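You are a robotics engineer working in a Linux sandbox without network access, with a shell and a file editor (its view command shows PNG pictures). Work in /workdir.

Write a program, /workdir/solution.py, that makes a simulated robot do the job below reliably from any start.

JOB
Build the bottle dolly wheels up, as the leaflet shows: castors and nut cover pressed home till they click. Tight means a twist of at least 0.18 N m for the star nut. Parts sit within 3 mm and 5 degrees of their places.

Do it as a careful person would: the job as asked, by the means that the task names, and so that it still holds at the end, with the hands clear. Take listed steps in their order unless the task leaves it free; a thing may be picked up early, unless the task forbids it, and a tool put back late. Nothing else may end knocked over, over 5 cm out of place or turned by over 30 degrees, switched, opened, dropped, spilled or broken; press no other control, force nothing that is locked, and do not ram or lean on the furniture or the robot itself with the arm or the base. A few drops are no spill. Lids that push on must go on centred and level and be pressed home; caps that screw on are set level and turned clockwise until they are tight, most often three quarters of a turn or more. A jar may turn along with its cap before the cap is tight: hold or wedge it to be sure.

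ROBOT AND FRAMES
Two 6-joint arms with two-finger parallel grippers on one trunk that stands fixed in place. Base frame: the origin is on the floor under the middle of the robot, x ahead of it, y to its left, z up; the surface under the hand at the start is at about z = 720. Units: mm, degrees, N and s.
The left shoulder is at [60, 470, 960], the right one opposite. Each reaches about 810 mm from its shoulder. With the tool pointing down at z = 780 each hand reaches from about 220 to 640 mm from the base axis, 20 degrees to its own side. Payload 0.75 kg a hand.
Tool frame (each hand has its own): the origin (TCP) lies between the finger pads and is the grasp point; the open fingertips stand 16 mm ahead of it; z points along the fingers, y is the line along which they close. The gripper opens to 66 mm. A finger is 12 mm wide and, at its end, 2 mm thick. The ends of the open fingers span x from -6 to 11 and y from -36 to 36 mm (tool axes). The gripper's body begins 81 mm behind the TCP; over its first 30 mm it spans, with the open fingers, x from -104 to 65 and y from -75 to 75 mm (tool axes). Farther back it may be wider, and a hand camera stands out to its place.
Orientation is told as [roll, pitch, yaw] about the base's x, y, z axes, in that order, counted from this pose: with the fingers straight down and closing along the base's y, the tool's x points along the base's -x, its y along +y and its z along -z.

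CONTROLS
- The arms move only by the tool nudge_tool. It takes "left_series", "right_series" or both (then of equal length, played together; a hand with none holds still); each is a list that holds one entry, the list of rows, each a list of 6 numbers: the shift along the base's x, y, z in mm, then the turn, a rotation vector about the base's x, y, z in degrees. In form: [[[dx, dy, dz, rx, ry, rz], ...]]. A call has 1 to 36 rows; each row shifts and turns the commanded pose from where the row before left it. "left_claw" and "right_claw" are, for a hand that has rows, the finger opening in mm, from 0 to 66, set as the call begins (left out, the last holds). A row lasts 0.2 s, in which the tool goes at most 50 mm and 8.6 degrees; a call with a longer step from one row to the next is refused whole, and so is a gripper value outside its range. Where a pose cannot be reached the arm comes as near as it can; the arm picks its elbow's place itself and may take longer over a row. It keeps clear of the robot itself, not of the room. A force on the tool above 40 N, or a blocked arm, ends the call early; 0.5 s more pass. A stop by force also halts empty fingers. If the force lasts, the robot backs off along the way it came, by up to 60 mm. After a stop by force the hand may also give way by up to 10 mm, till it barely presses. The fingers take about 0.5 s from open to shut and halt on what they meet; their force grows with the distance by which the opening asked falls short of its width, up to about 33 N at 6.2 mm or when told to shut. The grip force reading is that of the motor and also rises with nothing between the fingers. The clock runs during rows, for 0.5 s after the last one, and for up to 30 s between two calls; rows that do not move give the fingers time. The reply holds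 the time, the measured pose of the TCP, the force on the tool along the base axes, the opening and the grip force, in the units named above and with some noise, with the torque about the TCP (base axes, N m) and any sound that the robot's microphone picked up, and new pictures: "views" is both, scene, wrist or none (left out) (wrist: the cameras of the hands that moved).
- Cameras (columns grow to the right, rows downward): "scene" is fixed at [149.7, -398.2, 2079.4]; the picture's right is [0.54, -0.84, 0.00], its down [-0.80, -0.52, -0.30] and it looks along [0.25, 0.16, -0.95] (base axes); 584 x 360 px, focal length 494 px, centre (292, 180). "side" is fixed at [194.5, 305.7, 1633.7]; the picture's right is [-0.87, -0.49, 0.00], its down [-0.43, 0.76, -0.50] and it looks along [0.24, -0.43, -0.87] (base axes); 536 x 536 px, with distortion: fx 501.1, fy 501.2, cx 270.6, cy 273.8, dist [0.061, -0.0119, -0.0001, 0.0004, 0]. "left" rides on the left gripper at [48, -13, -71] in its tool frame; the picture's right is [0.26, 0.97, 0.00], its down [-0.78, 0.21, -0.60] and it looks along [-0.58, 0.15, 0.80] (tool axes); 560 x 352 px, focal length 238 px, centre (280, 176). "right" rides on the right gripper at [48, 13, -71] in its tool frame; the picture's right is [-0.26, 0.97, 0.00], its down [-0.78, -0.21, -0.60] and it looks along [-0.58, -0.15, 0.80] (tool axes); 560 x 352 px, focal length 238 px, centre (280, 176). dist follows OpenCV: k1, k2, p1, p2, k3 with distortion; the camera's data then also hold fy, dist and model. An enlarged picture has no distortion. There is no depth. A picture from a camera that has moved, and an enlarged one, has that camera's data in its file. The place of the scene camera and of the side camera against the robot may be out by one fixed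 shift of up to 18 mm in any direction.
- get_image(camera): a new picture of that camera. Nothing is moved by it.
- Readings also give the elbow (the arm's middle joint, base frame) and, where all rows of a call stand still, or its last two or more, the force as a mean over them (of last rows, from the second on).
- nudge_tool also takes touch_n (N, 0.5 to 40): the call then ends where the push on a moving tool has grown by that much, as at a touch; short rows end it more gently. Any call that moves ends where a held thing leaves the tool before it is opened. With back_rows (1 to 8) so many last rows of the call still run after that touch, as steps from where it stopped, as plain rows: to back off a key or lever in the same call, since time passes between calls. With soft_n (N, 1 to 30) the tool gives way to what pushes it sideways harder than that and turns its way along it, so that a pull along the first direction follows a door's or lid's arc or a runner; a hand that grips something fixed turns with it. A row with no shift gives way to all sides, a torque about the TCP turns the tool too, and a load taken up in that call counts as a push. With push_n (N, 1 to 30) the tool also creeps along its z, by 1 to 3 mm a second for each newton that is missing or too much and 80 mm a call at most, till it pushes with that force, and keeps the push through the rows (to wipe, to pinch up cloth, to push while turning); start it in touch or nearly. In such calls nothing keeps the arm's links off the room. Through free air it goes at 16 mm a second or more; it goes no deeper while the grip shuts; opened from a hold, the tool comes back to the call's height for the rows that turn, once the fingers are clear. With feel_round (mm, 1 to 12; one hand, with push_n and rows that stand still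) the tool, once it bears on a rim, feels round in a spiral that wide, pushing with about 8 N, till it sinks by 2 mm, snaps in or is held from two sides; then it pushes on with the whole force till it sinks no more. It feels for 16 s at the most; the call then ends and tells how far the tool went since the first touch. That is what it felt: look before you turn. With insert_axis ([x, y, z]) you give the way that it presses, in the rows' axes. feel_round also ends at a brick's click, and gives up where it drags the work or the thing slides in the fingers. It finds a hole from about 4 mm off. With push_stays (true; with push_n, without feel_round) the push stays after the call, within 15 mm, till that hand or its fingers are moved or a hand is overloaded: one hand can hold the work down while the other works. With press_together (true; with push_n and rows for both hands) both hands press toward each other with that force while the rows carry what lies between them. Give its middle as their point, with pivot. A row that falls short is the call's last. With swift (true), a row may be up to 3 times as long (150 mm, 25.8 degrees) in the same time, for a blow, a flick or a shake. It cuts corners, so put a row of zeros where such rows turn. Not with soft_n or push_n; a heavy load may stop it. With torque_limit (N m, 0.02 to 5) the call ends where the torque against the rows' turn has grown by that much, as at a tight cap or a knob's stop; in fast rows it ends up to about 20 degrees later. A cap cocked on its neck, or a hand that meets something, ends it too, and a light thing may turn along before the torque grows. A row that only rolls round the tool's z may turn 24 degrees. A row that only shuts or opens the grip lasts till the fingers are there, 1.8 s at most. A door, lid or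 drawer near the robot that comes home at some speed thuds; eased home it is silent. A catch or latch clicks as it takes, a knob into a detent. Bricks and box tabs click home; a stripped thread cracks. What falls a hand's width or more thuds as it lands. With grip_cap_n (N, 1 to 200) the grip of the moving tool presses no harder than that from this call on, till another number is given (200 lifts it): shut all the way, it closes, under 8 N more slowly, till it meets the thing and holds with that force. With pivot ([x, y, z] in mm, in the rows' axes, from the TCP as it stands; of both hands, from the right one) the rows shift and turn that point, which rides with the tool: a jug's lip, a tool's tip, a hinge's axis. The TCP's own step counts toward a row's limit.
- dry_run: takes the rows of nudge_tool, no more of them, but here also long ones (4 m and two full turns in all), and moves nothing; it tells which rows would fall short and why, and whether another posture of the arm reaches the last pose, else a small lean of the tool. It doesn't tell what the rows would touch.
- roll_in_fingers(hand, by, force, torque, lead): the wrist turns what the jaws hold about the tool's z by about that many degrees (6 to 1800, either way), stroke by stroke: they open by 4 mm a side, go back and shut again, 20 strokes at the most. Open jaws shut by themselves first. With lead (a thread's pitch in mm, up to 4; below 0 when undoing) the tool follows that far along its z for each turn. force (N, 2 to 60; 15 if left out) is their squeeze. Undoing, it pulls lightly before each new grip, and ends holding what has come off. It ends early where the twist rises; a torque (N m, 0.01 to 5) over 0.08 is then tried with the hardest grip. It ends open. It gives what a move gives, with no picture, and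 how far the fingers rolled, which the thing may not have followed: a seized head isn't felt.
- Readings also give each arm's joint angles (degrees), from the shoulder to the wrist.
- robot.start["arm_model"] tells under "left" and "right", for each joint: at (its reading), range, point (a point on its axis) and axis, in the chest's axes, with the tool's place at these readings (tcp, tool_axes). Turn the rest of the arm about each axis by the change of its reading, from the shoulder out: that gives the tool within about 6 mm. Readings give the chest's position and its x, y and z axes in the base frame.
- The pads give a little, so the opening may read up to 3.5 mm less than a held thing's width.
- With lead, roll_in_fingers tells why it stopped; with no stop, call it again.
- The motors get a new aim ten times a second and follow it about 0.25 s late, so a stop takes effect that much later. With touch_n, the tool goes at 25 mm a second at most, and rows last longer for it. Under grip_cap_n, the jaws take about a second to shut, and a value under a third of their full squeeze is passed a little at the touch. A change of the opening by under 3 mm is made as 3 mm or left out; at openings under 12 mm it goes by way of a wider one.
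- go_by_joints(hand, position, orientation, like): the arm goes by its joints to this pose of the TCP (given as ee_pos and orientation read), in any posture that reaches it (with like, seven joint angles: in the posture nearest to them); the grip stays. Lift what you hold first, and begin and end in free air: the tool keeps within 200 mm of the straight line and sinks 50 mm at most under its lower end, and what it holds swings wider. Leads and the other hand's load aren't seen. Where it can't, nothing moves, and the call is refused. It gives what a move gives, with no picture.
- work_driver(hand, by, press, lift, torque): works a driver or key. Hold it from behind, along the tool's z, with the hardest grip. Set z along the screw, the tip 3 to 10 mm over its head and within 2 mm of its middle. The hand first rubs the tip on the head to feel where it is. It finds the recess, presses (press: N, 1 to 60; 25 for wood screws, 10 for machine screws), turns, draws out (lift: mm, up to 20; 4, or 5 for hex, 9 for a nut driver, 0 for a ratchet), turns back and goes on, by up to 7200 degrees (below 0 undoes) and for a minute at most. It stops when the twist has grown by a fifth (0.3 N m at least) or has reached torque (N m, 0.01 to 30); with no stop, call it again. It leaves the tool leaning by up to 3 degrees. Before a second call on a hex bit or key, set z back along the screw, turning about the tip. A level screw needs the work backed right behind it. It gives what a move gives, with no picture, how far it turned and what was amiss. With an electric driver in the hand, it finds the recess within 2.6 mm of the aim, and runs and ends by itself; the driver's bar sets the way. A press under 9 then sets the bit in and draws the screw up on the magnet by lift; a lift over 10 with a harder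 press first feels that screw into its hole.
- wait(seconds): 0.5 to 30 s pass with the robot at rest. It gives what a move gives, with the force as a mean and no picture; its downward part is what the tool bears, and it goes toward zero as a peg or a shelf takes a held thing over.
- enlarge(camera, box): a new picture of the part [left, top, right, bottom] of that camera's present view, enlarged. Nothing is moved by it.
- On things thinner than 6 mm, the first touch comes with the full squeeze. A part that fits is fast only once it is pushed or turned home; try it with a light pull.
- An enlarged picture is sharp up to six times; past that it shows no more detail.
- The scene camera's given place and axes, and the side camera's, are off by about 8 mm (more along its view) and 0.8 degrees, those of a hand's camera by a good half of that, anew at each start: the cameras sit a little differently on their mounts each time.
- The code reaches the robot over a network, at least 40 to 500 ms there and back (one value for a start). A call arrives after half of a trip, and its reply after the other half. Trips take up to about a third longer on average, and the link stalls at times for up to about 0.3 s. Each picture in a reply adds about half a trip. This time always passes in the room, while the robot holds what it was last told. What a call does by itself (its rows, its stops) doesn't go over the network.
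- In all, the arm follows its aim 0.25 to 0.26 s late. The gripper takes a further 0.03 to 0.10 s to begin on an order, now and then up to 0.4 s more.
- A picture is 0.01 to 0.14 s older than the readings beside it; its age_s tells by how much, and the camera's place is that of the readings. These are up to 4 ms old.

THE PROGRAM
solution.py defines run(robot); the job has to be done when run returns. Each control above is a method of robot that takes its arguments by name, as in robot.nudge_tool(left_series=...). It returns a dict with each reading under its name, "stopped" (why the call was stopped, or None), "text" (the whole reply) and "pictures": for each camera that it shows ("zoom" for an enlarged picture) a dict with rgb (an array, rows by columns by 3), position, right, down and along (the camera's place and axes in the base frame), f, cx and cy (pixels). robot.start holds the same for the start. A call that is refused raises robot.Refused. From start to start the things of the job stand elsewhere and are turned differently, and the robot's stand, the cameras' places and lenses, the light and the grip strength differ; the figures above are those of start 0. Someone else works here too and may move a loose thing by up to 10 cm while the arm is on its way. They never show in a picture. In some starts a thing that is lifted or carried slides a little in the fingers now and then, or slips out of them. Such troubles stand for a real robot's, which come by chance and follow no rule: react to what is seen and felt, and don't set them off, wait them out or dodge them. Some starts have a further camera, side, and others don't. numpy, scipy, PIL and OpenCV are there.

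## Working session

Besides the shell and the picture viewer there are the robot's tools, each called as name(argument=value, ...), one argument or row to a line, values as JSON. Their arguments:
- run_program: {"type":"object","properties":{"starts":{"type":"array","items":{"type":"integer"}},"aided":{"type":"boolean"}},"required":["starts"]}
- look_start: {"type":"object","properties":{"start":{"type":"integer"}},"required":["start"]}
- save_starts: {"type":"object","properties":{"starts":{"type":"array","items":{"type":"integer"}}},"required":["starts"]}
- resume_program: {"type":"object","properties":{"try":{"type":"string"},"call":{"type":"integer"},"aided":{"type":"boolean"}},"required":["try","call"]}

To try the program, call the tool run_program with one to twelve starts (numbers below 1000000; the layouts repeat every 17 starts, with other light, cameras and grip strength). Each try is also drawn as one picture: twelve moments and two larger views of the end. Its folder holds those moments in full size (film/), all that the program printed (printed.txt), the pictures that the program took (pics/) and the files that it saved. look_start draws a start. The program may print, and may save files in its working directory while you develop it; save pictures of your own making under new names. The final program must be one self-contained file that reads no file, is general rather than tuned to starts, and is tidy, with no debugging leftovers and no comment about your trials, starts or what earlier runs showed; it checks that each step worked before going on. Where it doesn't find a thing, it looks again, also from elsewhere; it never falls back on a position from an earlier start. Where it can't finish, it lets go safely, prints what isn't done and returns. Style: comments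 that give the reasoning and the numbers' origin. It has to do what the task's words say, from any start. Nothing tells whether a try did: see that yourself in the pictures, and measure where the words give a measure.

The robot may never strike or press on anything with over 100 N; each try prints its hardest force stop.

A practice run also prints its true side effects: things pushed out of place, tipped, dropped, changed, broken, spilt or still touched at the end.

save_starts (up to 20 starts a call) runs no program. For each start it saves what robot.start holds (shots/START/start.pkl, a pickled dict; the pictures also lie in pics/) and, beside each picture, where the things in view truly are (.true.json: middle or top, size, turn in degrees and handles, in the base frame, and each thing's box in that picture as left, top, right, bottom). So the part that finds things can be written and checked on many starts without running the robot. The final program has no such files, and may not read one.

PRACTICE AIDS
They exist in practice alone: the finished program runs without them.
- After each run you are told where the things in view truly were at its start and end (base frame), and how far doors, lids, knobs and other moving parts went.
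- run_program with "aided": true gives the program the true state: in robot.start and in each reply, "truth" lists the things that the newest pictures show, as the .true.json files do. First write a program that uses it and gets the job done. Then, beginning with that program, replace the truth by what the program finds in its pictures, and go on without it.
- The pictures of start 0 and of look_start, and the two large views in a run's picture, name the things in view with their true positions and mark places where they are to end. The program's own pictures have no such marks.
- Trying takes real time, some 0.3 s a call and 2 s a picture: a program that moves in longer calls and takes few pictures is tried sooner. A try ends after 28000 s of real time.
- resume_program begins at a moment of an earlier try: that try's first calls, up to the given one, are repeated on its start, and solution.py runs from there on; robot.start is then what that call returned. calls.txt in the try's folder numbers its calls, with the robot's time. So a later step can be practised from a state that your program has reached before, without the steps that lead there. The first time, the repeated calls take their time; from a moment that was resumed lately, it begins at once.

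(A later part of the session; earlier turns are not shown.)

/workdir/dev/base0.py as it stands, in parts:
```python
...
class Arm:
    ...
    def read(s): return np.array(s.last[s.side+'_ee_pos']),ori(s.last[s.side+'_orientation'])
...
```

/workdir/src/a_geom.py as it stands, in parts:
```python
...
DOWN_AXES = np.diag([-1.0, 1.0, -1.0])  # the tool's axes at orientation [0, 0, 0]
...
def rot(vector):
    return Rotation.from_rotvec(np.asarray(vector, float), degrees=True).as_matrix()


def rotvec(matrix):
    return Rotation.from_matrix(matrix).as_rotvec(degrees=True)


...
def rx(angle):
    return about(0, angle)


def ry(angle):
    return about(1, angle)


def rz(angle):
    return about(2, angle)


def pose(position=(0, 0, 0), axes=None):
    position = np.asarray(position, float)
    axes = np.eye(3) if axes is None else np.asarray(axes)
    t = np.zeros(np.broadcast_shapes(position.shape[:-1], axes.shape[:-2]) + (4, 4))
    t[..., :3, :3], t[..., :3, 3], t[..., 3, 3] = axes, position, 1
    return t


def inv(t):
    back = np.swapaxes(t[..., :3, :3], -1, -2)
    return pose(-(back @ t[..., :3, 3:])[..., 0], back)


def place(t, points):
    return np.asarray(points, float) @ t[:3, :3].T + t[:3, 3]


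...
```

View /workdir/view/a.png

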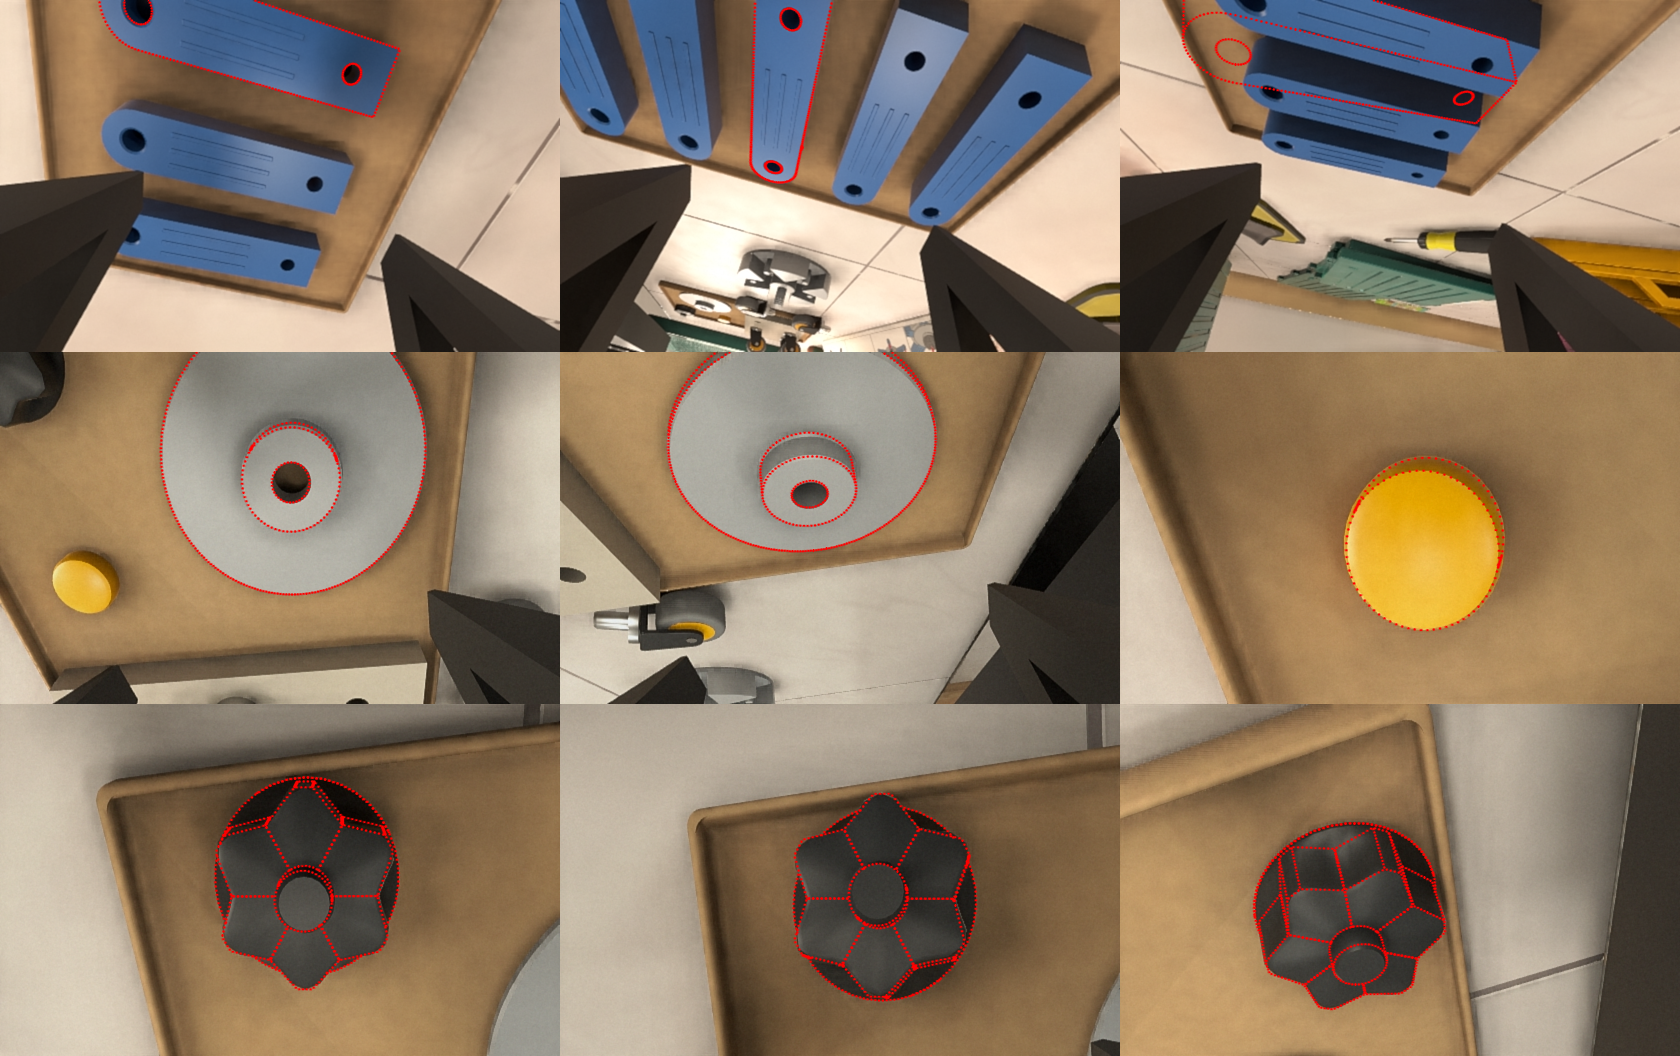

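```bash
cd /workdir
cat > dev/ex1.py <<'EOF'
import pickle,time
LOG=[]; MOV=[]
def shoulder(side): return np.array([60.,470 if side=='left' else -470,960])
def fk(side,q):
    A=rz(q[0])@ry(q[1]); e=shoulder(side)+A@[60,0,300]
    B=A@ry(q[2]); w=e+B@[0,0,300]
    R=B@rz(q[3])@ry(q[4])@rz(q[5])
    return pose(w+R[:,2]*199.7,R)
def ik(side,T):
    p,R=T[:3,3],T[:3,:3]
    w=np.array(p)-R[:,2]*199.7-shoulder(side)
    a=np.degrees(np.arctan2(w[1],w[0])); r=np.hypot(w[0],w[1]); D=np.hypot(r,w[2]); L=np.hypot(60,300)
    cb=(D*D-L*L-300**2)/(2*L*300)
    if abs(cb)>1: return None
    bend=np.arccos(cb)
    up=np.arctan2(r,w[2])-np.arctan2(300*np.sin(bend),L+300*np.cos(bend))
    off=np.arctan2(60,300)
    b=np.degrees(up-off); c=np.degrees(bend+off)
    M=(rz(a)@ry(b+c)).T@R
    e=np.degrees(np.arccos(np.clip(M[2,2],-1,1)))
    d=np.degrees(np.arctan2(M[1,2],M[0,2])); f=np.degrees(np.arctan2(M[2,1],-M[2,0]))
    return np.array([a,b,c,d,e,f])
def okq(q): return q is not None and -40<q[1]<64 and q[2]>30 and q[2]<150 and abs(q[3])<90 and 18<q[4]<115 and abs(q[5])<160
def rpose(r,side): return pose(r[side+'_ee_pos'],Rotation.from_euler('xyz',r[side+'_orientation'],degrees=True).as_matrix()@DOWN_AXES)
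HAND=np.array([(0,36,16),(0,-36,16),(-104,0,-81),(65,75,-81),(65,-75,-81),(80,30,-60),(-30,75,-81),(-30,-75,-81)],float)
class Arm:
    def __init__(s,robot,side):
        s.r=robot; s.side=side; s.last=robot.start; s.c=ik(side,rpose(s.last,side))
        p=robot.start['pictures'][side]; s.mount=inv(rpose(s.last,side))@pose(p['position'],np.array([p['right'],p['down'],p['along']]).T)
    def T(s): return rpose(s.last,s.side)
    def q(s): return ik(s.side,s.T())
    def path(s,qs,claw=None,still=0,**kw):
        Ts=[fk(s.side,s.c)]+[fk(s.side,q) for q in qs]
        rows=[list(map(float,np.r_[b[:3,3]-a[:3,3],rotvec(b[:3,:3]@a[:3,:3].T)])) for a,b in zip(Ts,Ts[1:])]+[[0.]*6]*still
        a={s.side+'_series':[rows]}
        if claw is not None: a[s.side+'_claw']=claw
        s.last=r=s.r.nudge_tool(**a,**kw); s.c=np.array(qs[-1])
        MOV.append(dict(side=s.side,qs=np.array(qs),still=still,r={k:v for k,v in r.items() if k not in('pictures','text','truth')}))
        print('t%.1f'%r['t'],s.side,'c',s.c.round(1),'e',(s.q()-s.c).round(2),'F',r[s.side+'_wrist_force'],r[s.side+'_moment'],r[s.side+'_grip_width'],r['stopped'] or '')
        return r
    def goq(s,q,**kw):
        for n in range(1,35):
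            qs=[s.c+(q-s.c)*(k+1)/n for k in range(n)]; Ts=[fk(s.side,s.c)]+[fk(s.side,x) for x in qs]
            if all(np.linalg.norm(b[:3,3]-a[:3,3])<40 and np.linalg.norm(rotvec(b[:3,:3]@a[:3,:3].T))<8 for a,b in zip(Ts,Ts[1:])): break
        else:
            s.goq((s.c+q)/2); return s.goq(q,**kw)
        return s.path(qs,**kw)
    def clear(s,q,z=800): return all(place(fk(s.side,s.c+(q-s.c)*k),HAND)[:,2].min()>z for k in np.linspace(0.1,1,10))
    def go(s,T,**kw): return s.goq(ik(s.side,T),**kw)
    def zoom(s,tag,pt,rad):
        v=place(inv(s.T()@s.mount),pt); u=238.2*v[:2]/v[2]+[280,176]; h=min(175,rad*238.2/v[2]*np.linalg.norm(v)/v[2]); w=h*560/352
        u=np.clip(u,[w,h],[560-w,352-h])
        r=s.r.enlarge(camera=s.side,box=[float(u[0]-w),float(u[1]-h),float(u[0]+w),float(u[1]+h)])
        LOG.append((tag,dict(pic=r['pictures']['zoom'],T=s.T(),q=s.q(),c=s.c.copy(),side=s.side,truth=r.get('truth'),mov=len(MOV)-1,pt=np.array(pt),mount=s.mount)))
        return r
def dump(): pickle.dump(LOG,open('log.pkl','wb')); pickle.dump(MOV,open('mov.pkl','wb'))
def truth(robot,name):
    r=robot.get_image(camera='scene'); return [t for t in r['truth'] if t['name']==name]
def randview(A,rng,pt,dmin,dmax,z=805):
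    for _ in range(3000):
        R=rz(rng.uniform(-180,180))@ry(rng.uniform(-50,30))@rx(rng.uniform(-25,25))@DOWN_AXES; d=rng.uniform(dmin,dmax)
        T=pose(np.array(pt)-R@[-0.15*d,0,d],R); q=ik(A.side,T)
        if okq(q) and A.clear(q,z): return q
EOF
cat src/a_geom.py dev/ex1.py - > solution.py <<'EOF'
def run(robot):
    rng=np.random.default_rng(1)
    R=Arm(robot,'right'); L=Arm(robot,'left')
    home={'left':pose([300,480,1000],DOWN_AXES),'right':pose([300,-480,1000],DOWN_AXES)}
    L.go(home['left']); R.go(home['right'])
    for A in (R,L):
        for k in range(22):
            if k%3==0: hub=truth(robot,'dolly hub')[0]
            q=randview(A,rng,hub['centre'],130,380)
            if q is None: continue
            A.goq(q,still=2); A.zoom('hub',hub['centre'],95); LOG[-1][1]['hub']=hub
        for j in range(6):
            for d in (4,-4):
                A.goq(q+d*np.eye(6)[j]); A.goq(q,still=2); A.zoom('hub',hub['centre'],95); LOG[-1][1]['hub']=hub
        A.go(home[A.side])
    for c in truth(robot,'castor'):
        for k in range(4):
            q=randview(R,rng,c['centre'],70,120,795)
            if q is None: continue
            R.goq(q,still=2); R.zoom('castor',c['centre'],62); LOG[-1][1]['castor']=c
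    dump()
EOF
```

```text
(no output)
```

run_program(
  starts=[2,4,13],
  aided=true,
)

```text
start 2: the program ran to its end; ended at 324 s after 222 calls; force stops 0; side effects: none; picture: runs/006_start2/film.png
truly, at the start (base frame, mm): dolly hub middle [412.0, -33.0, 745.0], turned 179.0 degrees; dolly arm middle [266.0, 270.0, 736.0], turned -89.0 degrees; dolly arm middle [322.0, 271.0, 736.0], turned -89.0 degrees; dolly arm middle [378.0, 272.0, 736.0], turned -89.0 degrees; dolly arm middle [434.0, 273.0, 736.0], turned -89.0 degrees; dolly arm middle [490.0, 275.0, 736.0], turned -89.0 degrees; clamp plate middle [280.0, -305.0, 731.0], turned -90.0 degrees; star nut middle [227.0, -404.0, 734.0], turned 84.0 degrees; nut cover middle [315.0, -405.0, 729.0], turned -90.0 degrees; castor middle [388.0, -214.0, 734.0], turned -117.0 degrees; castor middle [393.0, -345.0, 755.0], turned 0.0 degrees; castor middle [495.0, -225.0, 737.0], turned -102.0 degrees; castor middle [463.0, -314.0, 755.0], turned 0.0 degrees; castor middle [463.0, -376.0, 755.0], turned 0.0 degrees; fourth castor wheel middle [470.0, -314.0, 778.0], turned to -0.0 degrees (shut 0.0, open 360.0); second castor wheel middle [400.0, -345.0, 778.0], turned to -0.0 degrees (shut 0.0, open 360.0)
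truly, at the end (base frame, mm): dolly hub middle [412.0, -33.0, 745.0], turned 179.0 degrees; dolly arm middle [266.0, 270.0, 736.0], turned -89.0 degrees; dolly arm middle [322.0, 271.0, 736.0], turned -89.0 degrees; dolly arm middle [378.0, 272.0, 736.0], turned -89.0 degrees; dolly arm middle [434.0, 273.0, 736.0], turned -89.0 degrees; dolly arm middle [490.0, 275.0, 736.0], turned -89.0 degrees; clamp plate middle [280.0, -305.0, 731.0], turned -90.0 degrees; star nut middle [227.0, -404.0, 734.0], turned 84.0 degrees; nut cover middle [315.0, -405.0, 729.0], turned -90.0 degrees; castor middle [388.0, -214.0, 734.0], turned -117.0 degrees; castor middle [393.0, -345.0, 755.0], turned 0.0 degrees; castor middle [495.0, -225.0, 737.0], turned -102.0 degrees; castor middle [463.0, -314.0, 755.0], turned 0.0 degrees; castor middle [463.0, -376.0, 755.0], turned 0.0 degrees; fifth castor wheel middle [470.0, -376.0, 778.0], turned to -0.0 degrees (shut 0.0, open 360.0); second castor wheel middle [400.0, -345.0, 778.0], turned to -0.0 degrees (shut 0.0, open 360.0)
truly, parts that move: fourth castor wheel turns from 0 (shut) to 360 (open) degrees: -0 at the start, -0 to -0 on the way, -0 at the end; second castor wheel turns from 0 (shut) to 360 (open) degrees: -0 at the start, -0 to -0 on the way, -0 at the end; fifth castor wheel turns from 0 (shut) to 360 (open) degrees: -0 at the start, -0 to -0 on the way, -0 at the end; first castor wheel turns from 0 (shut) to 360 (open) degrees: 0 at the start, 0 to 0 on the way, 0 at the end; third castor wheel turns from 0 (shut) to 360 (open) degrees: -2.9 at the start, -2.9 to -2.9 on the way, -2.9 at the end
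ight c [ 46.7  37.   82.3 -12.   79.5   9.4] e [-0.48 -0.98  1.48  0.56 -0.78 -0.79] F [-3.7, -3.5, 0.4] [0.08, -0.03, 0.03] 65.9 
t261.3 right c [ 42.1  10.6 125.   -7.9  30.3  37.1] e [ 0.11 -0.15  0.31  0.27  0.16 -0.79] F [3.4, 2.8, -2.1] [-0.1, 0.06, 0.07] 65.9 
t265.5 right c [ 20.5  33.6  86.6   2.4  82.1 123.2] e [ 0.75  0.07 -0.38 -1.22  1.38  0.38] F [-3.8, -0.6, 1.2] [0.0, -0.01, 0.03] 65.9 
t272.0 right c [ 40.4  22.2 111.5 -31.   62.8 -46.2] e [-1.24  0.63 -1.06  2.07  1.12 -2.14] F [3.2, 2.8, -1.0] [-0.03, -0.02, -0.1] 65.9 
t275.5 right c [ 39.7   2.5 142.2 -51.9  29.3  59.3] e [-0.53 -0.71 -0.08  1.68 -0.31 -2.8 ] F [2.5, 1.8, -2.0] [-0.04, 0.02, -0.02] 65.9 
t279.8 right c [ 29.8  36.9  85.  -13.9  86.8 -69. ] e [-0.27 -0.01 -0.27  1.13  1.12 -1.07] F [-5.2, -1.7, 0.9] [0.0, -0.11, -0.02] 65.9 
t282.1 right c [ 35.8  29.9  96.9 -20.1  44.2 -68.1] e [-1.03  1.27 -1.09  2.76  1.85 -2.78] F [4.0, 2.1, -2.3] [-0.02, 0.07, -0.08] 65.9 
t285.4 right c [  16.4   52.1   54.4   20.    86.2 -149.8] e [ 0.21  1.36 -1.78 -0.21  2.56  0.89] F [-7.4, -1.1, 0.5] [-0.02, 0.0, -0.05] 65.9 
t289.8 right c [31.4 33.3 81.8 -3.8 65.9 -4.2] e [-0.66  0.76  0.5   0.83 -0.34 -1.11] F [4.5, 3.0, -1.3] [-0.01, 0.07, 0.04] 65.9 
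t293.1 right c [ 42.6  37.4  80.5 -27.   67.  -67.1] e [-0.89  0.39 -1.07  2.21  1.71 -1.66] F [-4.6, -3.7, 1.7] [0.06, -0.02, -0.05] 65.9 
t298.2 right c [ 37.9   8.2 129.8 -45.6  29.3  99. ] e [ 0.71 -0.15  0.52 -1.35  0.61  1.02] F [2.4, 2.3, -0.8] [-0.04, 0.04, -0.02] 65.9 
t303.5 right c [  -1.6   21.3  111.4   40.    51.  -134.6] e [-0.    0.02 -0.5  -0.69  2.48  0.8 ] F [-4.0, 1.0, 1.0] [-0.08, -0.03, -0.03] 65.9 
t306.8 right c [ 37.9  23.7 100.4 -28.6  63.7 -24.3] e [-0.76 -0.56  0.05  1.91  0.38 -2.23] F [-2.9, -2.4, 0.5] [0.04, 0.07, 0.02] 65.9 
t310.7 right c [ 44.3  18.8 112.9 -37.8  52.2  95.2] e [ 0.02  0.47  0.04 -0.6   0.75 -0.16] F [3.2, 3.1, -1.4] [0.0, 0.04, -0.01] 65.9 
t312.8 right c [ 31.1  14.9 126.2 -48.3  32.9 127.7] e [ 0.84  0.61 -0.37 -0.62  1.3   0.71] F [3.1, 2.2, -1.5] [-0.08, 0.04, -0.02] 65.9 
t315.5 right c [ 38.2  52.2  65.6 -33.2  96.5 156.7] e [-0.03  0.66 -0.47 -0.83  1.49 -0.8 ] F [-5.2, -4.3, 1.5] [0.03, 0.0, 0.06] 65.9 
t322.0 right c [ 19.2   9.2 120.7 -17.8  38.5 -58.9] e [-0.56  0.62 -0.94  3.2   1.52 -3.42] F [2.8, 2.1, -1.3] [-0.05, 0.05, -0.03] 65.9 
t324.2 right c [  -4.3   25.8  106.9   31.3   53.2 -131.3] e [-0.07  0.11 -0.23 -0.07  2.24  0.41] F [-3.8, 0.1, 0.8] [-0.07, -0.03, -0.02] 65.9

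start 4: the program ran to its end; ended at 342 s after 223 calls; force stops 0; side effects: none; picture: runs/006_start4/film.png
truly, at the start (base frame, mm): dolly hub middle [422.0, -16.0, 745.0], turned -73.0 degrees; dolly arm middle [308.0, 286.0, 736.0], turned -94.0 degrees; dolly arm middle [364.0, 282.0, 736.0], turned -94.0 degrees; dolly arm middle [420.0, 278.0, 736.0], turned -94.0 degrees; dolly arm middle [476.0, 275.0, 736.0], turned -94.0 degrees; dolly arm middle [532.0, 271.0, 736.0], turned -94.0 degrees; clamp plate middle [306.0, -299.0, 731.0], turned -126.0 degrees; star nut middle [293.0, -427.0, 734.0], turned -177.0 degrees; nut cover middle [349.0, -409.0, 729.0], turned -89.0 degrees; castor middle [538.0, -228.0, 742.0], turned 120.0 degrees; castor middle [426.0, -347.0, 755.0], turned 1.0 degrees; castor middle [528.0, -513.0, 735.0], turned -163.0 degrees; castor middle [525.0, -315.0, 753.0], turned -180.0 degrees; castor middle [563.0, -360.0, 736.0], turned -52.0 degrees; second castor wheel middle [433.0, -347.0, 778.0], turned to -0.0 degrees (shut 0.0, open 360.0); fourth castor wheel middle [513.0, -317.0, 773.0], turned to -0.0 degrees (shut 0.0, open 360.0)
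truly, at the end (base frame, mm): dolly hub middle [422.0, -16.0, 745.0], turned -73.0 degrees; dolly arm middle [308.0, 286.0, 736.0], turned -94.0 degrees; dolly arm middle [364.0, 282.0, 736.0], turned -94.0 degrees; dolly arm middle [420.0, 278.0, 736.0], turned -94.0 degrees; dolly arm middle [476.0, 275.0, 736.0], turned -94.0 degrees; dolly arm middle [532.0, 271.0, 736.0], turned -94.0 degrees; clamp plate middle [306.0, -299.0, 731.0], turned -126.0 degrees; star nut middle [293.0, -427.0, 734.0], turned -177.0 degrees; nut cover middle [349.0, -409.0, 729.0], turned -89.0 degrees; castor middle [538.0, -228.0, 742.0], turned 120.0 degrees; castor middle [426.0, -347.0, 755.0], turned 1.0 degrees; castor middle [528.0, -513.0, 735.0], turned -163.0 degrees; castor middle [525.0, -315.0, 753.0], turned -180.0 degrees; castor middle [563.0, -360.0, 736.0], turned -52.0 degrees; fourth castor wheel middle [513.0, -317.0, 773.0], turned to -0.0 degrees (shut 0.0, open 360.0); fifth castor wheel middle [585.0, -352.0, 734.0], turned to -28.4 degrees (shut 0.0, open 360.0)
truly, parts that move: second castor wheel turns from 0 (shut) to 360 (open) degrees: -0 at the start, -0 to -0 on the way, -0 at the end; fourth castor wheel turns from 0 (shut) to 360 (open) degrees: -0 at the start, -0 to -0 on the way, -0 at the end; first castor wheel turns from 0 (shut) to 360 (open) degrees: -6.5 at the start, -6.5 to -6.5 on the way, -6.5 at the end; third castor wheel turns from 0 (shut) to 360 (open) degrees: 2.9 at the start, 2.9 to 2.9 on the way, 2.9 at the end; fifth castor wheel turns from 0 (shut) to 360 (open) degrees: -28.4 at the start, -28.4 to -28.4 on the way, -28.4 at the end
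   30.8  88.4   0.8  74.2 151.5] e [ 0.61  1.77 -0.33 -1.2   1.47  0.07] F [0.0, -0.8, -2.6] [0.03, -0.07, 0.1] 66.0 
t269.6 right c [ 20.8  12.6 112.1  -4.3  55.6 -14. ] e [-0.62  0.44  0.23  1.06  0.16 -0.64] F [4.6, 1.7, -1.4] [0.0, -0.01, -0.06] 66.0 
t272.9 right c [ 35.7  15.  115.4 -31.5  53.3 -65.7] e [-1.   -0.1  -0.88  2.27  1.19 -2.11] F [-0.3, -0.6, 0.8] [0.08, -0.02, -0.05] 66.0 
t278.1 right c [ 37.2   1.  140.2 -49.9  26.9 103.2] e [-0.14 -0.39  0.5  -1.03  0.24  0.55] F [3.5, 1.2, -0.5] [-0.06, 0.01, 0.02] 66.0 
t282.0 right c [  8.8  23.  106.4 -34.2  46.9 -45.1] e [-0.43 -0.33  0.32  2.22  0.58 -2.05] F [-3.7, -0.1, 0.4] [0.02, -0.08, -0.01] 66.0 
t286.2 right c [ 10.9  16.6 122.  -47.3  31.2  76.2] e [-0.17  0.24  0.88 -1.22 -0.45  0.9 ] F [3.2, 0.3, -1.6] [0.01, -0.03, 0.02] 66.0 
t290.4 right c [ -3.9  18.7 110.8  -9.   34.7 -88.2] e [-0.24 -0.01 -0.27  2.03  2.15 -1.8 ] F [-3.6, 0.8, 0.6] [-0.02, -0.1, -0.01] 66.0 
t293.1 right c [  10.6   22.5  109.   -41.1   42.2 -106. ] e [-0.42  0.28 -0.66  2.32  1.94 -2.12] F [-3.4, -0.8, 1.0] [0.09, -0.08, -0.04] 66.0 
t295.9 right c [   5.    34.2   80.8   19.5   68.  -111. ] e [ 0.13  0.94 -1.12  0.35  2.27  0.42] F [-4.4, -0.1, 0.6] [-0.08, -0.05, -0.05] 66.0 
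t303.1 right c [  1.8  26.9  96.9  36.8  53.8 104.4] e [ 0.63  1.26 -0.61 -2.29  0.53  1.71] F [3.8, 0.1, -2.7] [-0.07, -0.07, 0.05] 66.0 
t307.4 right c [ 11.1  24.9  97.5  14.7  49.9 -13.2] e [-0.64  0.9   0.52  0.86  0.04 -0.25] F [3.6, 0.6, -2.1] [0.04, 0.07, -0.03] 66.0 
t312.0 right c [  20.5   22.8   98.    -7.5   46.  -130.8] e [-0.57  1.86 -1.1   1.    2.64 -1.02] F [2.5, 0.2, -2.3] [-0.01, 0.01, 0.02] 66.0 
t319.3 right c [ 31.8  58.7  38.  -18.3 103.1 103.1] e [ 0.09 -0.5   2.03 -0.89 -0.61 -0.44] F [-8.1, -6.3, 0.1] [0.07, -0.03, 0.1] 66.0 
t325.9 right c [   0.7   31.9   87.6   19.6   54.8 -117.8] e [-0.14  2.07 -1.29  0.39  2.24  0.02] F [5.4, 0.8, -2.9] [0.0, 0.11, -0.05] 66.0 
t329.7 right c [  26.9   29.3   97.1  -36.6   44.7 -147.5] e [-0.08  2.06 -2.06  1.41  2.92 -0.81] F [2.6, 2.3, -2.6] [0.04, 0.01, -0.08] 66.0 
t334.1 right c [ 17.4  26.8  99.3  -9.9  41.4 -36.4] e [-0.37  1.33 -0.42  1.75  0.67 -2.83] F [5.7, 1.9, -2.6] [-0.04, 0.07, 0.08] 66.0 
t338.7 right c [  7.9  24.3 101.6  16.9  38.1  74.7] e [ 0.58  0.78  0.34 -1.9  -0.04  1.46] F [5.1, 1.1, -2.1] [-0.09, 0.04, 0.09] 66.0 
t342.0 right c [16.2 44.7 61.  -5.  82.4 27.3] e [-0.43 -0.69  2.11  0.15 -1.2   0.06] F [-7.4, -2.2, -0.3] [0.07, -0.03, -0.1] 66.0

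start 13: the program ran to its end; ended at 429 s after 224 calls; force stops 0; side effects: none; picture: runs/006_start13/film.png
truly, at the start (base frame, mm): dolly hub middle [432.0, -49.0, 745.0], turned 16.0 degrees; dolly arm middle [334.0, 228.0, 736.0], turned -82.0 degrees; dolly arm middle [389.0, 236.0, 736.0], turned -82.0 degrees; dolly arm middle [445.0, 245.0, 736.0], turned -82.0 degrees; dolly arm middle [500.0, 253.0, 736.0], turned -82.0 degrees; dolly arm middle [555.0, 261.0, 736.0], turned -82.0 degrees; clamp plate middle [327.0, -296.0, 731.0], turned -96.0 degrees; star nut middle [281.0, -391.0, 734.0], turned -96.0 degrees; nut cover middle [376.0, -421.0, 729.0], turned -105.0 degrees; castor middle [441.0, -286.0, 755.0], turned -6.0 degrees; castor middle [541.0, -206.0, 734.0], turned -155.0 degrees; castor middle [428.0, -409.0, 755.0], turned -6.0 degrees; castor middle [579.0, -327.0, 734.0], turned 33.0 degrees; castor middle [625.0, -407.0, 735.0], turned 80.0 degrees; first castor wheel middle [448.0, -287.0, 778.0], turned to -0.0 degrees (shut 0.0, open 360.0); third castor wheel middle [435.0, -410.0, 778.0], turned to -0.0 degrees (shut 0.0, open 360.0)
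truly, at the end (base frame, mm): dolly hub middle [432.0, -49.0, 745.0], turned 16.0 degrees; dolly arm middle [334.0, 228.0, 736.0], turned -82.0 degrees; dolly arm middle [389.0, 236.0, 736.0], turned -82.0 degrees; dolly arm middle [445.0, 245.0, 736.0], turned -82.0 degrees; dolly arm middle [500.0, 253.0, 736.0], turned -82.0 degrees; dolly arm middle [555.0, 261.0, 736.0], turned -82.0 degrees; clamp plate middle [327.0, -296.0, 731.0], turned -96.0 degrees; star nut middle [281.0, -391.0, 734.0], turned -96.0 degrees; nut cover middle [376.0, -421.0, 729.0], turned -105.0 degrees; castor middle [441.0, -286.0, 755.0], turned -6.0 degrees; castor middle [541.0, -206.0, 734.0], turned -155.0 degrees; castor middle [428.0, -409.0, 755.0], turned -6.0 degrees; castor middle [579.0, -327.0, 734.0], turned 33.0 degrees; castor middle [625.0, -407.0, 735.0], turned 80.0 degrees; fifth castor wheel middle [631.0, -385.0, 740.0], turned to 41.4 degrees (shut 0.0, open 360.0); fourth castor wheel middle [597.0, -342.0, 734.0], turned to -6.7 degrees (shut 0.0, open 360.0)
truly, parts that move: first castor wheel turns from 0 (shut) to 360 (open) degrees: -0 at the start, -0 to -0 on the way, -0 at the end; third castor wheel turns from 0 (shut) to 360 (open) degrees: -0 at the start, -0 to -0 on the way, -0 at the end; second castor wheel turns from 0 (shut) to 360 (open) degrees: 0 at the start, 0 to 0 on the way, 0 at the end; fourth castor wheel turns from 0 (shut) to 360 (open) degrees: -6.7 at the start, -6.7 to -6.7 on the way, -6.7 at the end; fifth castor wheel turns from 0 (shut) to 360 (open) degrees: 41.4 at the start, 41.4 to 41.4 on the way, 41.4 at the end
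.6 43.3 64.  -3.6 73.5 -5.6] e [ 0.03 -0.2   1.21  0.3  -0.42 -0.66] F [-3.6, -1.1, 0.6] [-0.04, 0.0, 0.04] 66.0 
t353.9 right c [ 40.7  46.9  63.1 -25.9  73.3 -72.4] e [-0.6   0.37 -0.12  1.56  1.03 -1.08] F [-3.6, -3.0, 1.4] [0.03, 0.06, -0.06] 66.0 
t359.9 right c [ 42.9  29.2  99.7 -37.2  38.6  92.9] e [ 0.11  1.15  0.37 -1.27  0.29  1.16] F [4.5, 3.1, -2.2] [-0.04, 0.05, -0.04] 66.0 
t364.8 right c [ 41.8  49.3  57.9 -25.4  80.3 -29. ] e [ 0.04 -0.21  0.96  0.89 -0.14 -0.16] F [-5.9, -5.1, 0.3] [0.0, -0.05, -0.04] 66.0 
t369.8 right c [ 35.6   6.3 132.7 -44.2  42.7  95.4] e [ 0.9   0.23  0.16 -0.75  0.6   0.57] F [2.5, 2.9, -1.6] [-0.05, 0.07, -0.05] 66.0 
t372.7 right c [ 29.    8.8 136.4 -53.9  29.3 132.3] e [ 1.18 -0.7   0.09 -0.64  1.32  0.95] F [0.9, 0.5, 1.8] [-0.06, 0.02, -0.02] 66.0 
t377.0 right c [ -4.6  15.4 117.3  24.1  51.8  -5.5] e [ 0.37 -1.12  1.46 -0.08 -0.6   0.55] F [-3.9, 0.7, 1.0] [-0.03, -0.04, -0.06] 66.0 
t381.7 right c [ 23.   10.7 130.2 -38.9  33.9 -23.4] e [-1.01  0.18 -0.37  3.17  0.29 -3.17] F [3.4, 1.1, -2.6] [-0.01, -0.05, -0.08] 66.0 
t384.7 right c [ 20.2  30.8  89.9 -15.3  47.4 -61.6] e [-0.14 -0.04  0.45  1.76  0.78 -1.46] F [-5.1, -1.7, 0.1] [0.03, -0.04, -0.03] 66.0 
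t388.2 right c [  30.5   40.7   75.8  -33.    64.  -100.8] e [-0.51  0.42 -0.54  1.76  1.57 -1.15] F [-5.1, -3.8, 0.2] [0.09, -0.04, -0.02] 66.0 
t391.8 right c [   3.3   46.3   62.1   18.6   74.7 -110.3] e [-0.14  0.84 -0.86  0.24  2.19  0.37] F [-4.6, 0.2, 0.4] [-0.06, 0.03, -0.01] 66.0 
t399.8 right c [  0.2  37.6  81.7  34.9  58.3 106.3] e [ 0.77  1.51 -0.53 -1.88  0.66  1.86] F [5.1, -0.3, -1.5] [0.03, -0.04, 0.01] 66.0 
t404.9 right c [  3.4  37.6  78.8  16.2  55.3 -20.8] e [-0.55  0.91  1.52  1.   -0.3  -0.03] F [-1.3, -0.2, -2.0] [0.02, 0.0, -0.03] 66.0 
t409.9 right c [   6.6   37.5   76.    -2.5   52.2 -148. ] e [-0.29  0.88 -0.85  0.25  2.67  0.1 ] F [-6.0, -1.1, 0.6] [0.05, 0.01, -0.04] 66.0 
t413.2 right c [  -4.4   43.9   65.6   18.1   65.7 -119.2] e [-0.12  0.73 -0.55  0.33  2.24 -0.22] F [-7.8, 1.2, 0.4] [-0.06, -0.08, 0.03] 66.0 
t418.0 right c [  18.5   35.6   85.7  -32.6   45.  -159.8] e [ 0.12  1.98 -1.29  0.73  2.59 -0.28] F [6.1, 1.7, -1.9] [0.0, 0.04, -0.1] 66.0 
t423.2 right c [  9.9  34.7  85.4  -7.8  45.8 -44.9] e [-0.06  1.25  0.02  1.35  0.66 -1.66] F [6.6, 1.1, -2.4] [-0.03, 0.05, 0.07] 66.0 
t428.2 right c [ 1.3 33.7 85.1 16.9 46.5 69.9] e [ 0.74  1.09  1.08 -1.41 -0.34  0.96] F [1.6, 0.7, -3.1] [-0.04, -0.02, 0.04] 66.0
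```

```bash
cd /workdir; ls runs
```

```text
002_start0
004_start14
005_start2
006_start13
006_start2
006_start4
```

```bash
cd /workdir; cat > /tmp/t.py <<'EOF'
exec(open('/workdir/dev/fit0.py').read()); exec(open('/workdir/dev/ex1.py').read())
np.set_printoptions(suppress=True,linewidth=170,precision=2)
from scipy.optimize import least_squares
def jacq(side,q):
    T=fk(side,q); J=np.zeros((6,6))
    for j in range(6):
        U=fk(side,q+1e-3*np.eye(6)[j]); J[:3,j]=(U[:3,3]-T[:3,3])/np.radians(1e-3)/1000; J[3:,j]=rotvec(U[:3,:3]@T[:3,:3].T)/1e-3
    return J
for run in ('006_start2','006_start4','006_start13'):
  M=pickle.load(open(f'/workdir/runs/{run}/mov.pkl','rb'))
  for side in ('right','left'):
    m=[x for x in M if x['side']==side]
    C=[fk(side,x['qs'][-1]) for x in m]; Q=np.array([ik(side,rpose(x['r'],side)) for x in m])
    tau=np.array([jacq(side,q).T@np.r_[x['r'].get(side+'_mean force',x['r'][side+'_wrist_force']),x['r'][side+'_moment']] for x,q in zip(m,Q)])
    mv=np.diff(Q,axis=0,prepend=Q[:1]); big=np.abs(mv)>1.5; S=np.sign(mv)
    def E(x): return Q-np.array([ik(side,pose(c[:3,3]+x[:3],c[:3,:3]@rot(x[3:6]))) for c in C])
    def res(x): return ((E(x)+S*x[6:12]-x[12:18])*big).ravel().tolist()+list(x[12:18]*[10,.1,.1,10,.1,10])
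    x=least_squares(res,np.zeros(18),loss='soft_l1',f_scale=0.1).x
    r=(E(x)+S*x[6:12]-x[12:18])
    print(run,side,'off',x[:6],'dead',x[6:12],'bias',x[12:],'\n   rms',np.array([r[big[:,j],j].std() for j in range(6)]), 'kp',np.array([np.polyfit(E(x)[:,j],tau[:,j],1) for j in range(6)]).T.ravel())
    if run=='006_start2' and side=='right':
        e=E(x)
        for k in list(range(1,14))+list(range(23,47)): print(Q[k].round(0),mv[k].round(1),e[k],m[k]['still'])
EOF
python3 /tmp/t.py
```

```text
006_start2 right off [ 0.64  0.34  8.61 -0.58 -1.14 -0.08] dead [0.27 0.52 0.43 0.22 0.13 0.3 ] bias [-0.01  1.12  0.35 -0.   -0.04  0.  ] 
   rms [0.17 0.29 0.31 0.3  0.26 0.23] kp [ 0.17  0.07  2.02  0.04 -0.81  0.05  0.    0.05 -0.65  0.01  0.05  0.  ]
[ 71.  49.  38. -24.  96. 134.] [ 73.6  70.1 -84.4 -24.5  17.  136.7] [ 0.05  1.01 -0.01  0.25  0.53 -0.37] 2
[ 19.   3.  93.  28.  77. -75.] [ -52.3  -45.4   54.7   51.4  -18.8 -209.6] [ 0.31  1.62  0.01 -0.22 -0.14  0.33] 2
[  54.   52.   29.   -8.  100. -113.] [ 34.8  49.3 -64.  -35.1  22.9 -37.7] [-0.    0.58  1.28 -0.05 -0.49  0.53] 2
[47. 47. 47.  6. 84. 15.] [ -6.7  -5.4  18.7  13.8 -15.7 128.3] [ 0.3   2.39 -0.08 -0.39  0.09 -0.22] 0
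[ 40.  46.  56.  19.  78. 145.] [ -6.7  -1.3   8.2  13.1  -6.4 129.7] [ 0.33  2.46 -0.48 -0.31  0.52 -0.29] 2
[  22.   15.   93.   32.   67. -107.] [ -18.5  -30.9   37.8   13.   -10.9 -252. ] [ 0.28  1.87 -0.13 -0.35  0.12  0.4 ] 2
[ 33.  15. 111.  43.  39. -60.] [ 11.3   0.5  17.8  11.  -28.1  47.6] [-0.11  0.73 -0.11  0.11 -0.08 -0.42] 2
[ 71.  46.  56. -27.  82. 118.] [ 37.4  30.3 -55.2 -70.8  43.8 177.3] [-0.34  0.71  0.8   0.51 -0.11 -0.3 ] 2
[ 29.  18.  83.  25.  76. -34.] [ -41.8  -27.7   26.5   52.1   -6.1 -151.8] [ 0.22  1.84  0.19 -0.26 -0.32  0.08] 2
[ 33.  37.  69.  25.  75. -85.] [  3.9  18.9 -13.7  -0.2  -1.3 -51.3] [-0.33  0.83  0.47 -0.2   0.24  0.39] 2
[ 53.  32.  76.  -2.  60. 143.] [ 20.6  -5.1   7.2 -27.  -14.9 227.9] [-0.23  2.23 -0.16 -0.14  0.26 -0.13] 2
[ 69.  41.  48. -19.  91. 112.] [ 15.6   8.7 -27.5 -16.7  30.6 -30.3] [-0.3   0.45  1.23  0.37 -0.45  0.31] 2
[ 30.  43.  33.  28. 106.  80.] [-38.9   2.6 -15.6  47.2  15.1 -32.5] [-0.29  0.49  0.94 -0.58 -0.02  0.24] 2
[ 47.   3. 118.   6.  32. -45.] [ 50.4  -9.7   8.2 -45.6 -42.6  89.9] [-0.54  1.42 -0.04 -0.01  0.22 -0.31] 2
[ 51.   3. 118.   5.  32. -45.] [ 4.2 -0.1  0.1 -0.2  0.   0.2] [-0.33  1.36  0.05 -0.23  0.25 -0.05] 0
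[ 47.   3. 118.   6.  32. -45.] [-3.6 -0.  -0.   0.4  0.2 -0.2] [ 0.02  1.32  0.04  0.16  0.43 -0.22] 2
[ 43.   3. 118.   6.  32. -45.] [-3.8 -0.1  0.  -0.1 -0.   0.1] [ 0.21  1.26  0.08  0.03  0.38 -0.11] 0
[ 47.   3. 118.   5.  32. -44.] [ 3.7 -0.   0.  -0.4 -0.   0.5] [-0.11  1.25  0.1  -0.39  0.35  0.37] 2
[ 47.   5. 118.   5.  31. -45.] [-0.   2.7  0.3  0.1 -0.4 -0.1] [-0.18  0.1   0.32 -0.17 -0.05  0.2 ] 0
[ 47.   3. 118.   5.  31. -44.] [ 0.  -2.8  0.  -0.3  0.1  0.2] [-0.12  1.17  0.49 -0.6   0.05  0.51] 2
[ 47.  -1. 118.   5.  32. -44.] [ 0.  -3.8 -0.1  0.3  0.2 -0.1] [-0.07  1.29  0.48 -0.38  0.27  0.51] 0
[ 47.   2. 118.   5.  31. -44.] [ 0.   2.9  0.1 -0.1 -0.4 -0.1] [-0.06  0.27  0.43 -0.34 -0.08  0.38] 2
[ 47.   2. 122.   5.  31. -44.] [ 0.   0.2  3.5 -0.5  0.1  0.3] [-0.01  0.63 -0.19 -0.76 -0.08  0.71] 0
[ 47.   2. 119.   6.  31. -44.] [-0.   0.  -2.7  0.7  0.2 -0.2] [-0.05  0.5   1.16 -0.12  0.15  0.48] 2
[ 47.   2. 115.   6.  31. -45.] [-0.  -0.  -4.   0.2 -0.2 -0.5] [-0.1   0.36  1.22 -0.02 -0.05 -0.01] 0
[ 47.   2. 118.   5.  31. -44.] [ 0.  -0.   3.3 -0.5  0.1  0.3] [-0.06  0.46  0.42 -0.46  0.01  0.3 ] 2
[ 47.   2. 118.   9.  31. -44.] [ 0.   0.1 -0.   3.3 -0.   0.5] [-0.03  0.53  0.32 -0.99 -0.01  0.61] 0
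[ 47.   2. 118.   6.  31. -45.] [-0.1 -0.1  0.1 -2.7  0.2 -0.7] [-0.07  0.47  0.43  0.08  0.11  0.15] 2
[ 47.   2. 118.   2.  31. -45.] [ 0.   0.  -0.  -3.6 -0.1 -0.2] [-0.04  0.51  0.46  0.3  -0.01  0.21] 0
[ 47.   2. 118.   5.  31. -44.] [ 0.   0.   0.   2.6 -0.1  0.5] [-0.04  0.53  0.43 -0.91 -0.06  0.54] 2
[ 47.   2. 118.   5.  35. -45.] [-0.1 -0.  -0.   0.7  4.1 -0.3] [-0.11  0.55  0.41  0.12  0.04 -0.17] 0
[ 47.   2. 118.   6.  32. -45.] [ 0.   0.   0.   0.8 -3.5 -0.9] [-0.1   0.57  0.42  0.54  0.54 -0.63] 2
[ 47.   2. 118.   6.  28. -45.] [-0.  -0.  -0.  -0.  -4.   0.3] [-0.13  0.52  0.4   0.05  0.52  0.14] 0
[ 47.   2. 118.   5.  32. -45.] [ 0.1  0.1 -0.1 -0.7  3.7  0.5] [-0.01  0.61  0.35 -0.21  0.22  0.1 ] 2
[ 47.   2. 118.   6.  31. -41.] [-0.1  0.  -0.   0.  -0.1  3.8] [-0.09  0.66  0.24 -0.1   0.2  -0.22] 0
[ 47.   2. 118.   6.  31. -45.] [ 0.  -0.   0.   0.  -0.1 -3.7] [-0.06  0.61  0.33 -0.14  0.02  0.13] 2
[ 47.   2. 118.   5.  32. -48.] [-0.  -0.   0.  -0.3  0.4 -3.4] [-0.06  0.57  0.43 -0.5   0.28  0.81] 0
006_start2 left off [-0.54 -0.25 11.51  1.13 -0.89 -0.02] dead [ 0.14  0.64  0.43  0.22 -0.06  0.29] bias [-0.    1.34  0.52 -0.   -0.12 -0.  ] 
   rms [0.15 0.48 0.5  0.21 0.35 0.18] kp [ 0.37  0.05  1.07  0.09  0.12  0.09  0.14  0.17 -0.37 -0.    0.25 -0.01]
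006_start4 right off [ 0.44  0.53  6.8  -0.59 -1.01  0.03] dead [0.21 0.6  0.31 0.23 0.11 0.35] bias [-0.01  1.18  0.5  -0.03 -0.06  0.  ] 
   rms [0.21 0.42 0.75 0.23 0.4  0.28] kp [ 0.15  0.09  0.37  0.05  0.28  0.1  -0.02  0.14 -0.23  0.02  0.02  0.  ]
006_start4 left off [-0.42  0.56 13.18  1.27 -0.73  0.08] dead [0.18 0.61 0.45 0.29 0.09 0.39] bias [ 0.    1.24  0.43 -0.01 -0.03  0.  ] 
   rms [0.21 0.46 0.49 0.22 0.29 0.25] kp [-0.02  0.18  1.3  -0.04 -0.35  0.05  0.19  0.03 -0.67 -0.05 -0.07 -0.02]
006_start13 right off [ 0.65  0.79  5.8  -0.42 -1.    0.08] dead [0.23 0.59 0.48 0.18 0.15 0.29] bias [ 0.01  1.03  0.56 -0.   -0.04 -0.  ] 
   rms [0.13 0.28 0.3  0.2  0.2  0.23] kp [ 0.05  0.14  2.14  0.04 -0.82  0.07 -0.03  0.05 -0.99  0.02  0.05  0.01]
006_start13 left off [ 0.66 -1.35 13.92  1.39 -0.89 -0.02] dead [0.17 0.6  0.46 0.14 0.09 0.29] bias [-0.    1.02  0.67 -0.   -0.13 -0.  ] 
   rms [0.12 0.31 0.28 0.21 0.27 0.25] kp [-0.04  0.16  1.93  0.14 -0.92  0.08 -0.07 -0.   -1.02  0.03 -0.08 -0.01]
```

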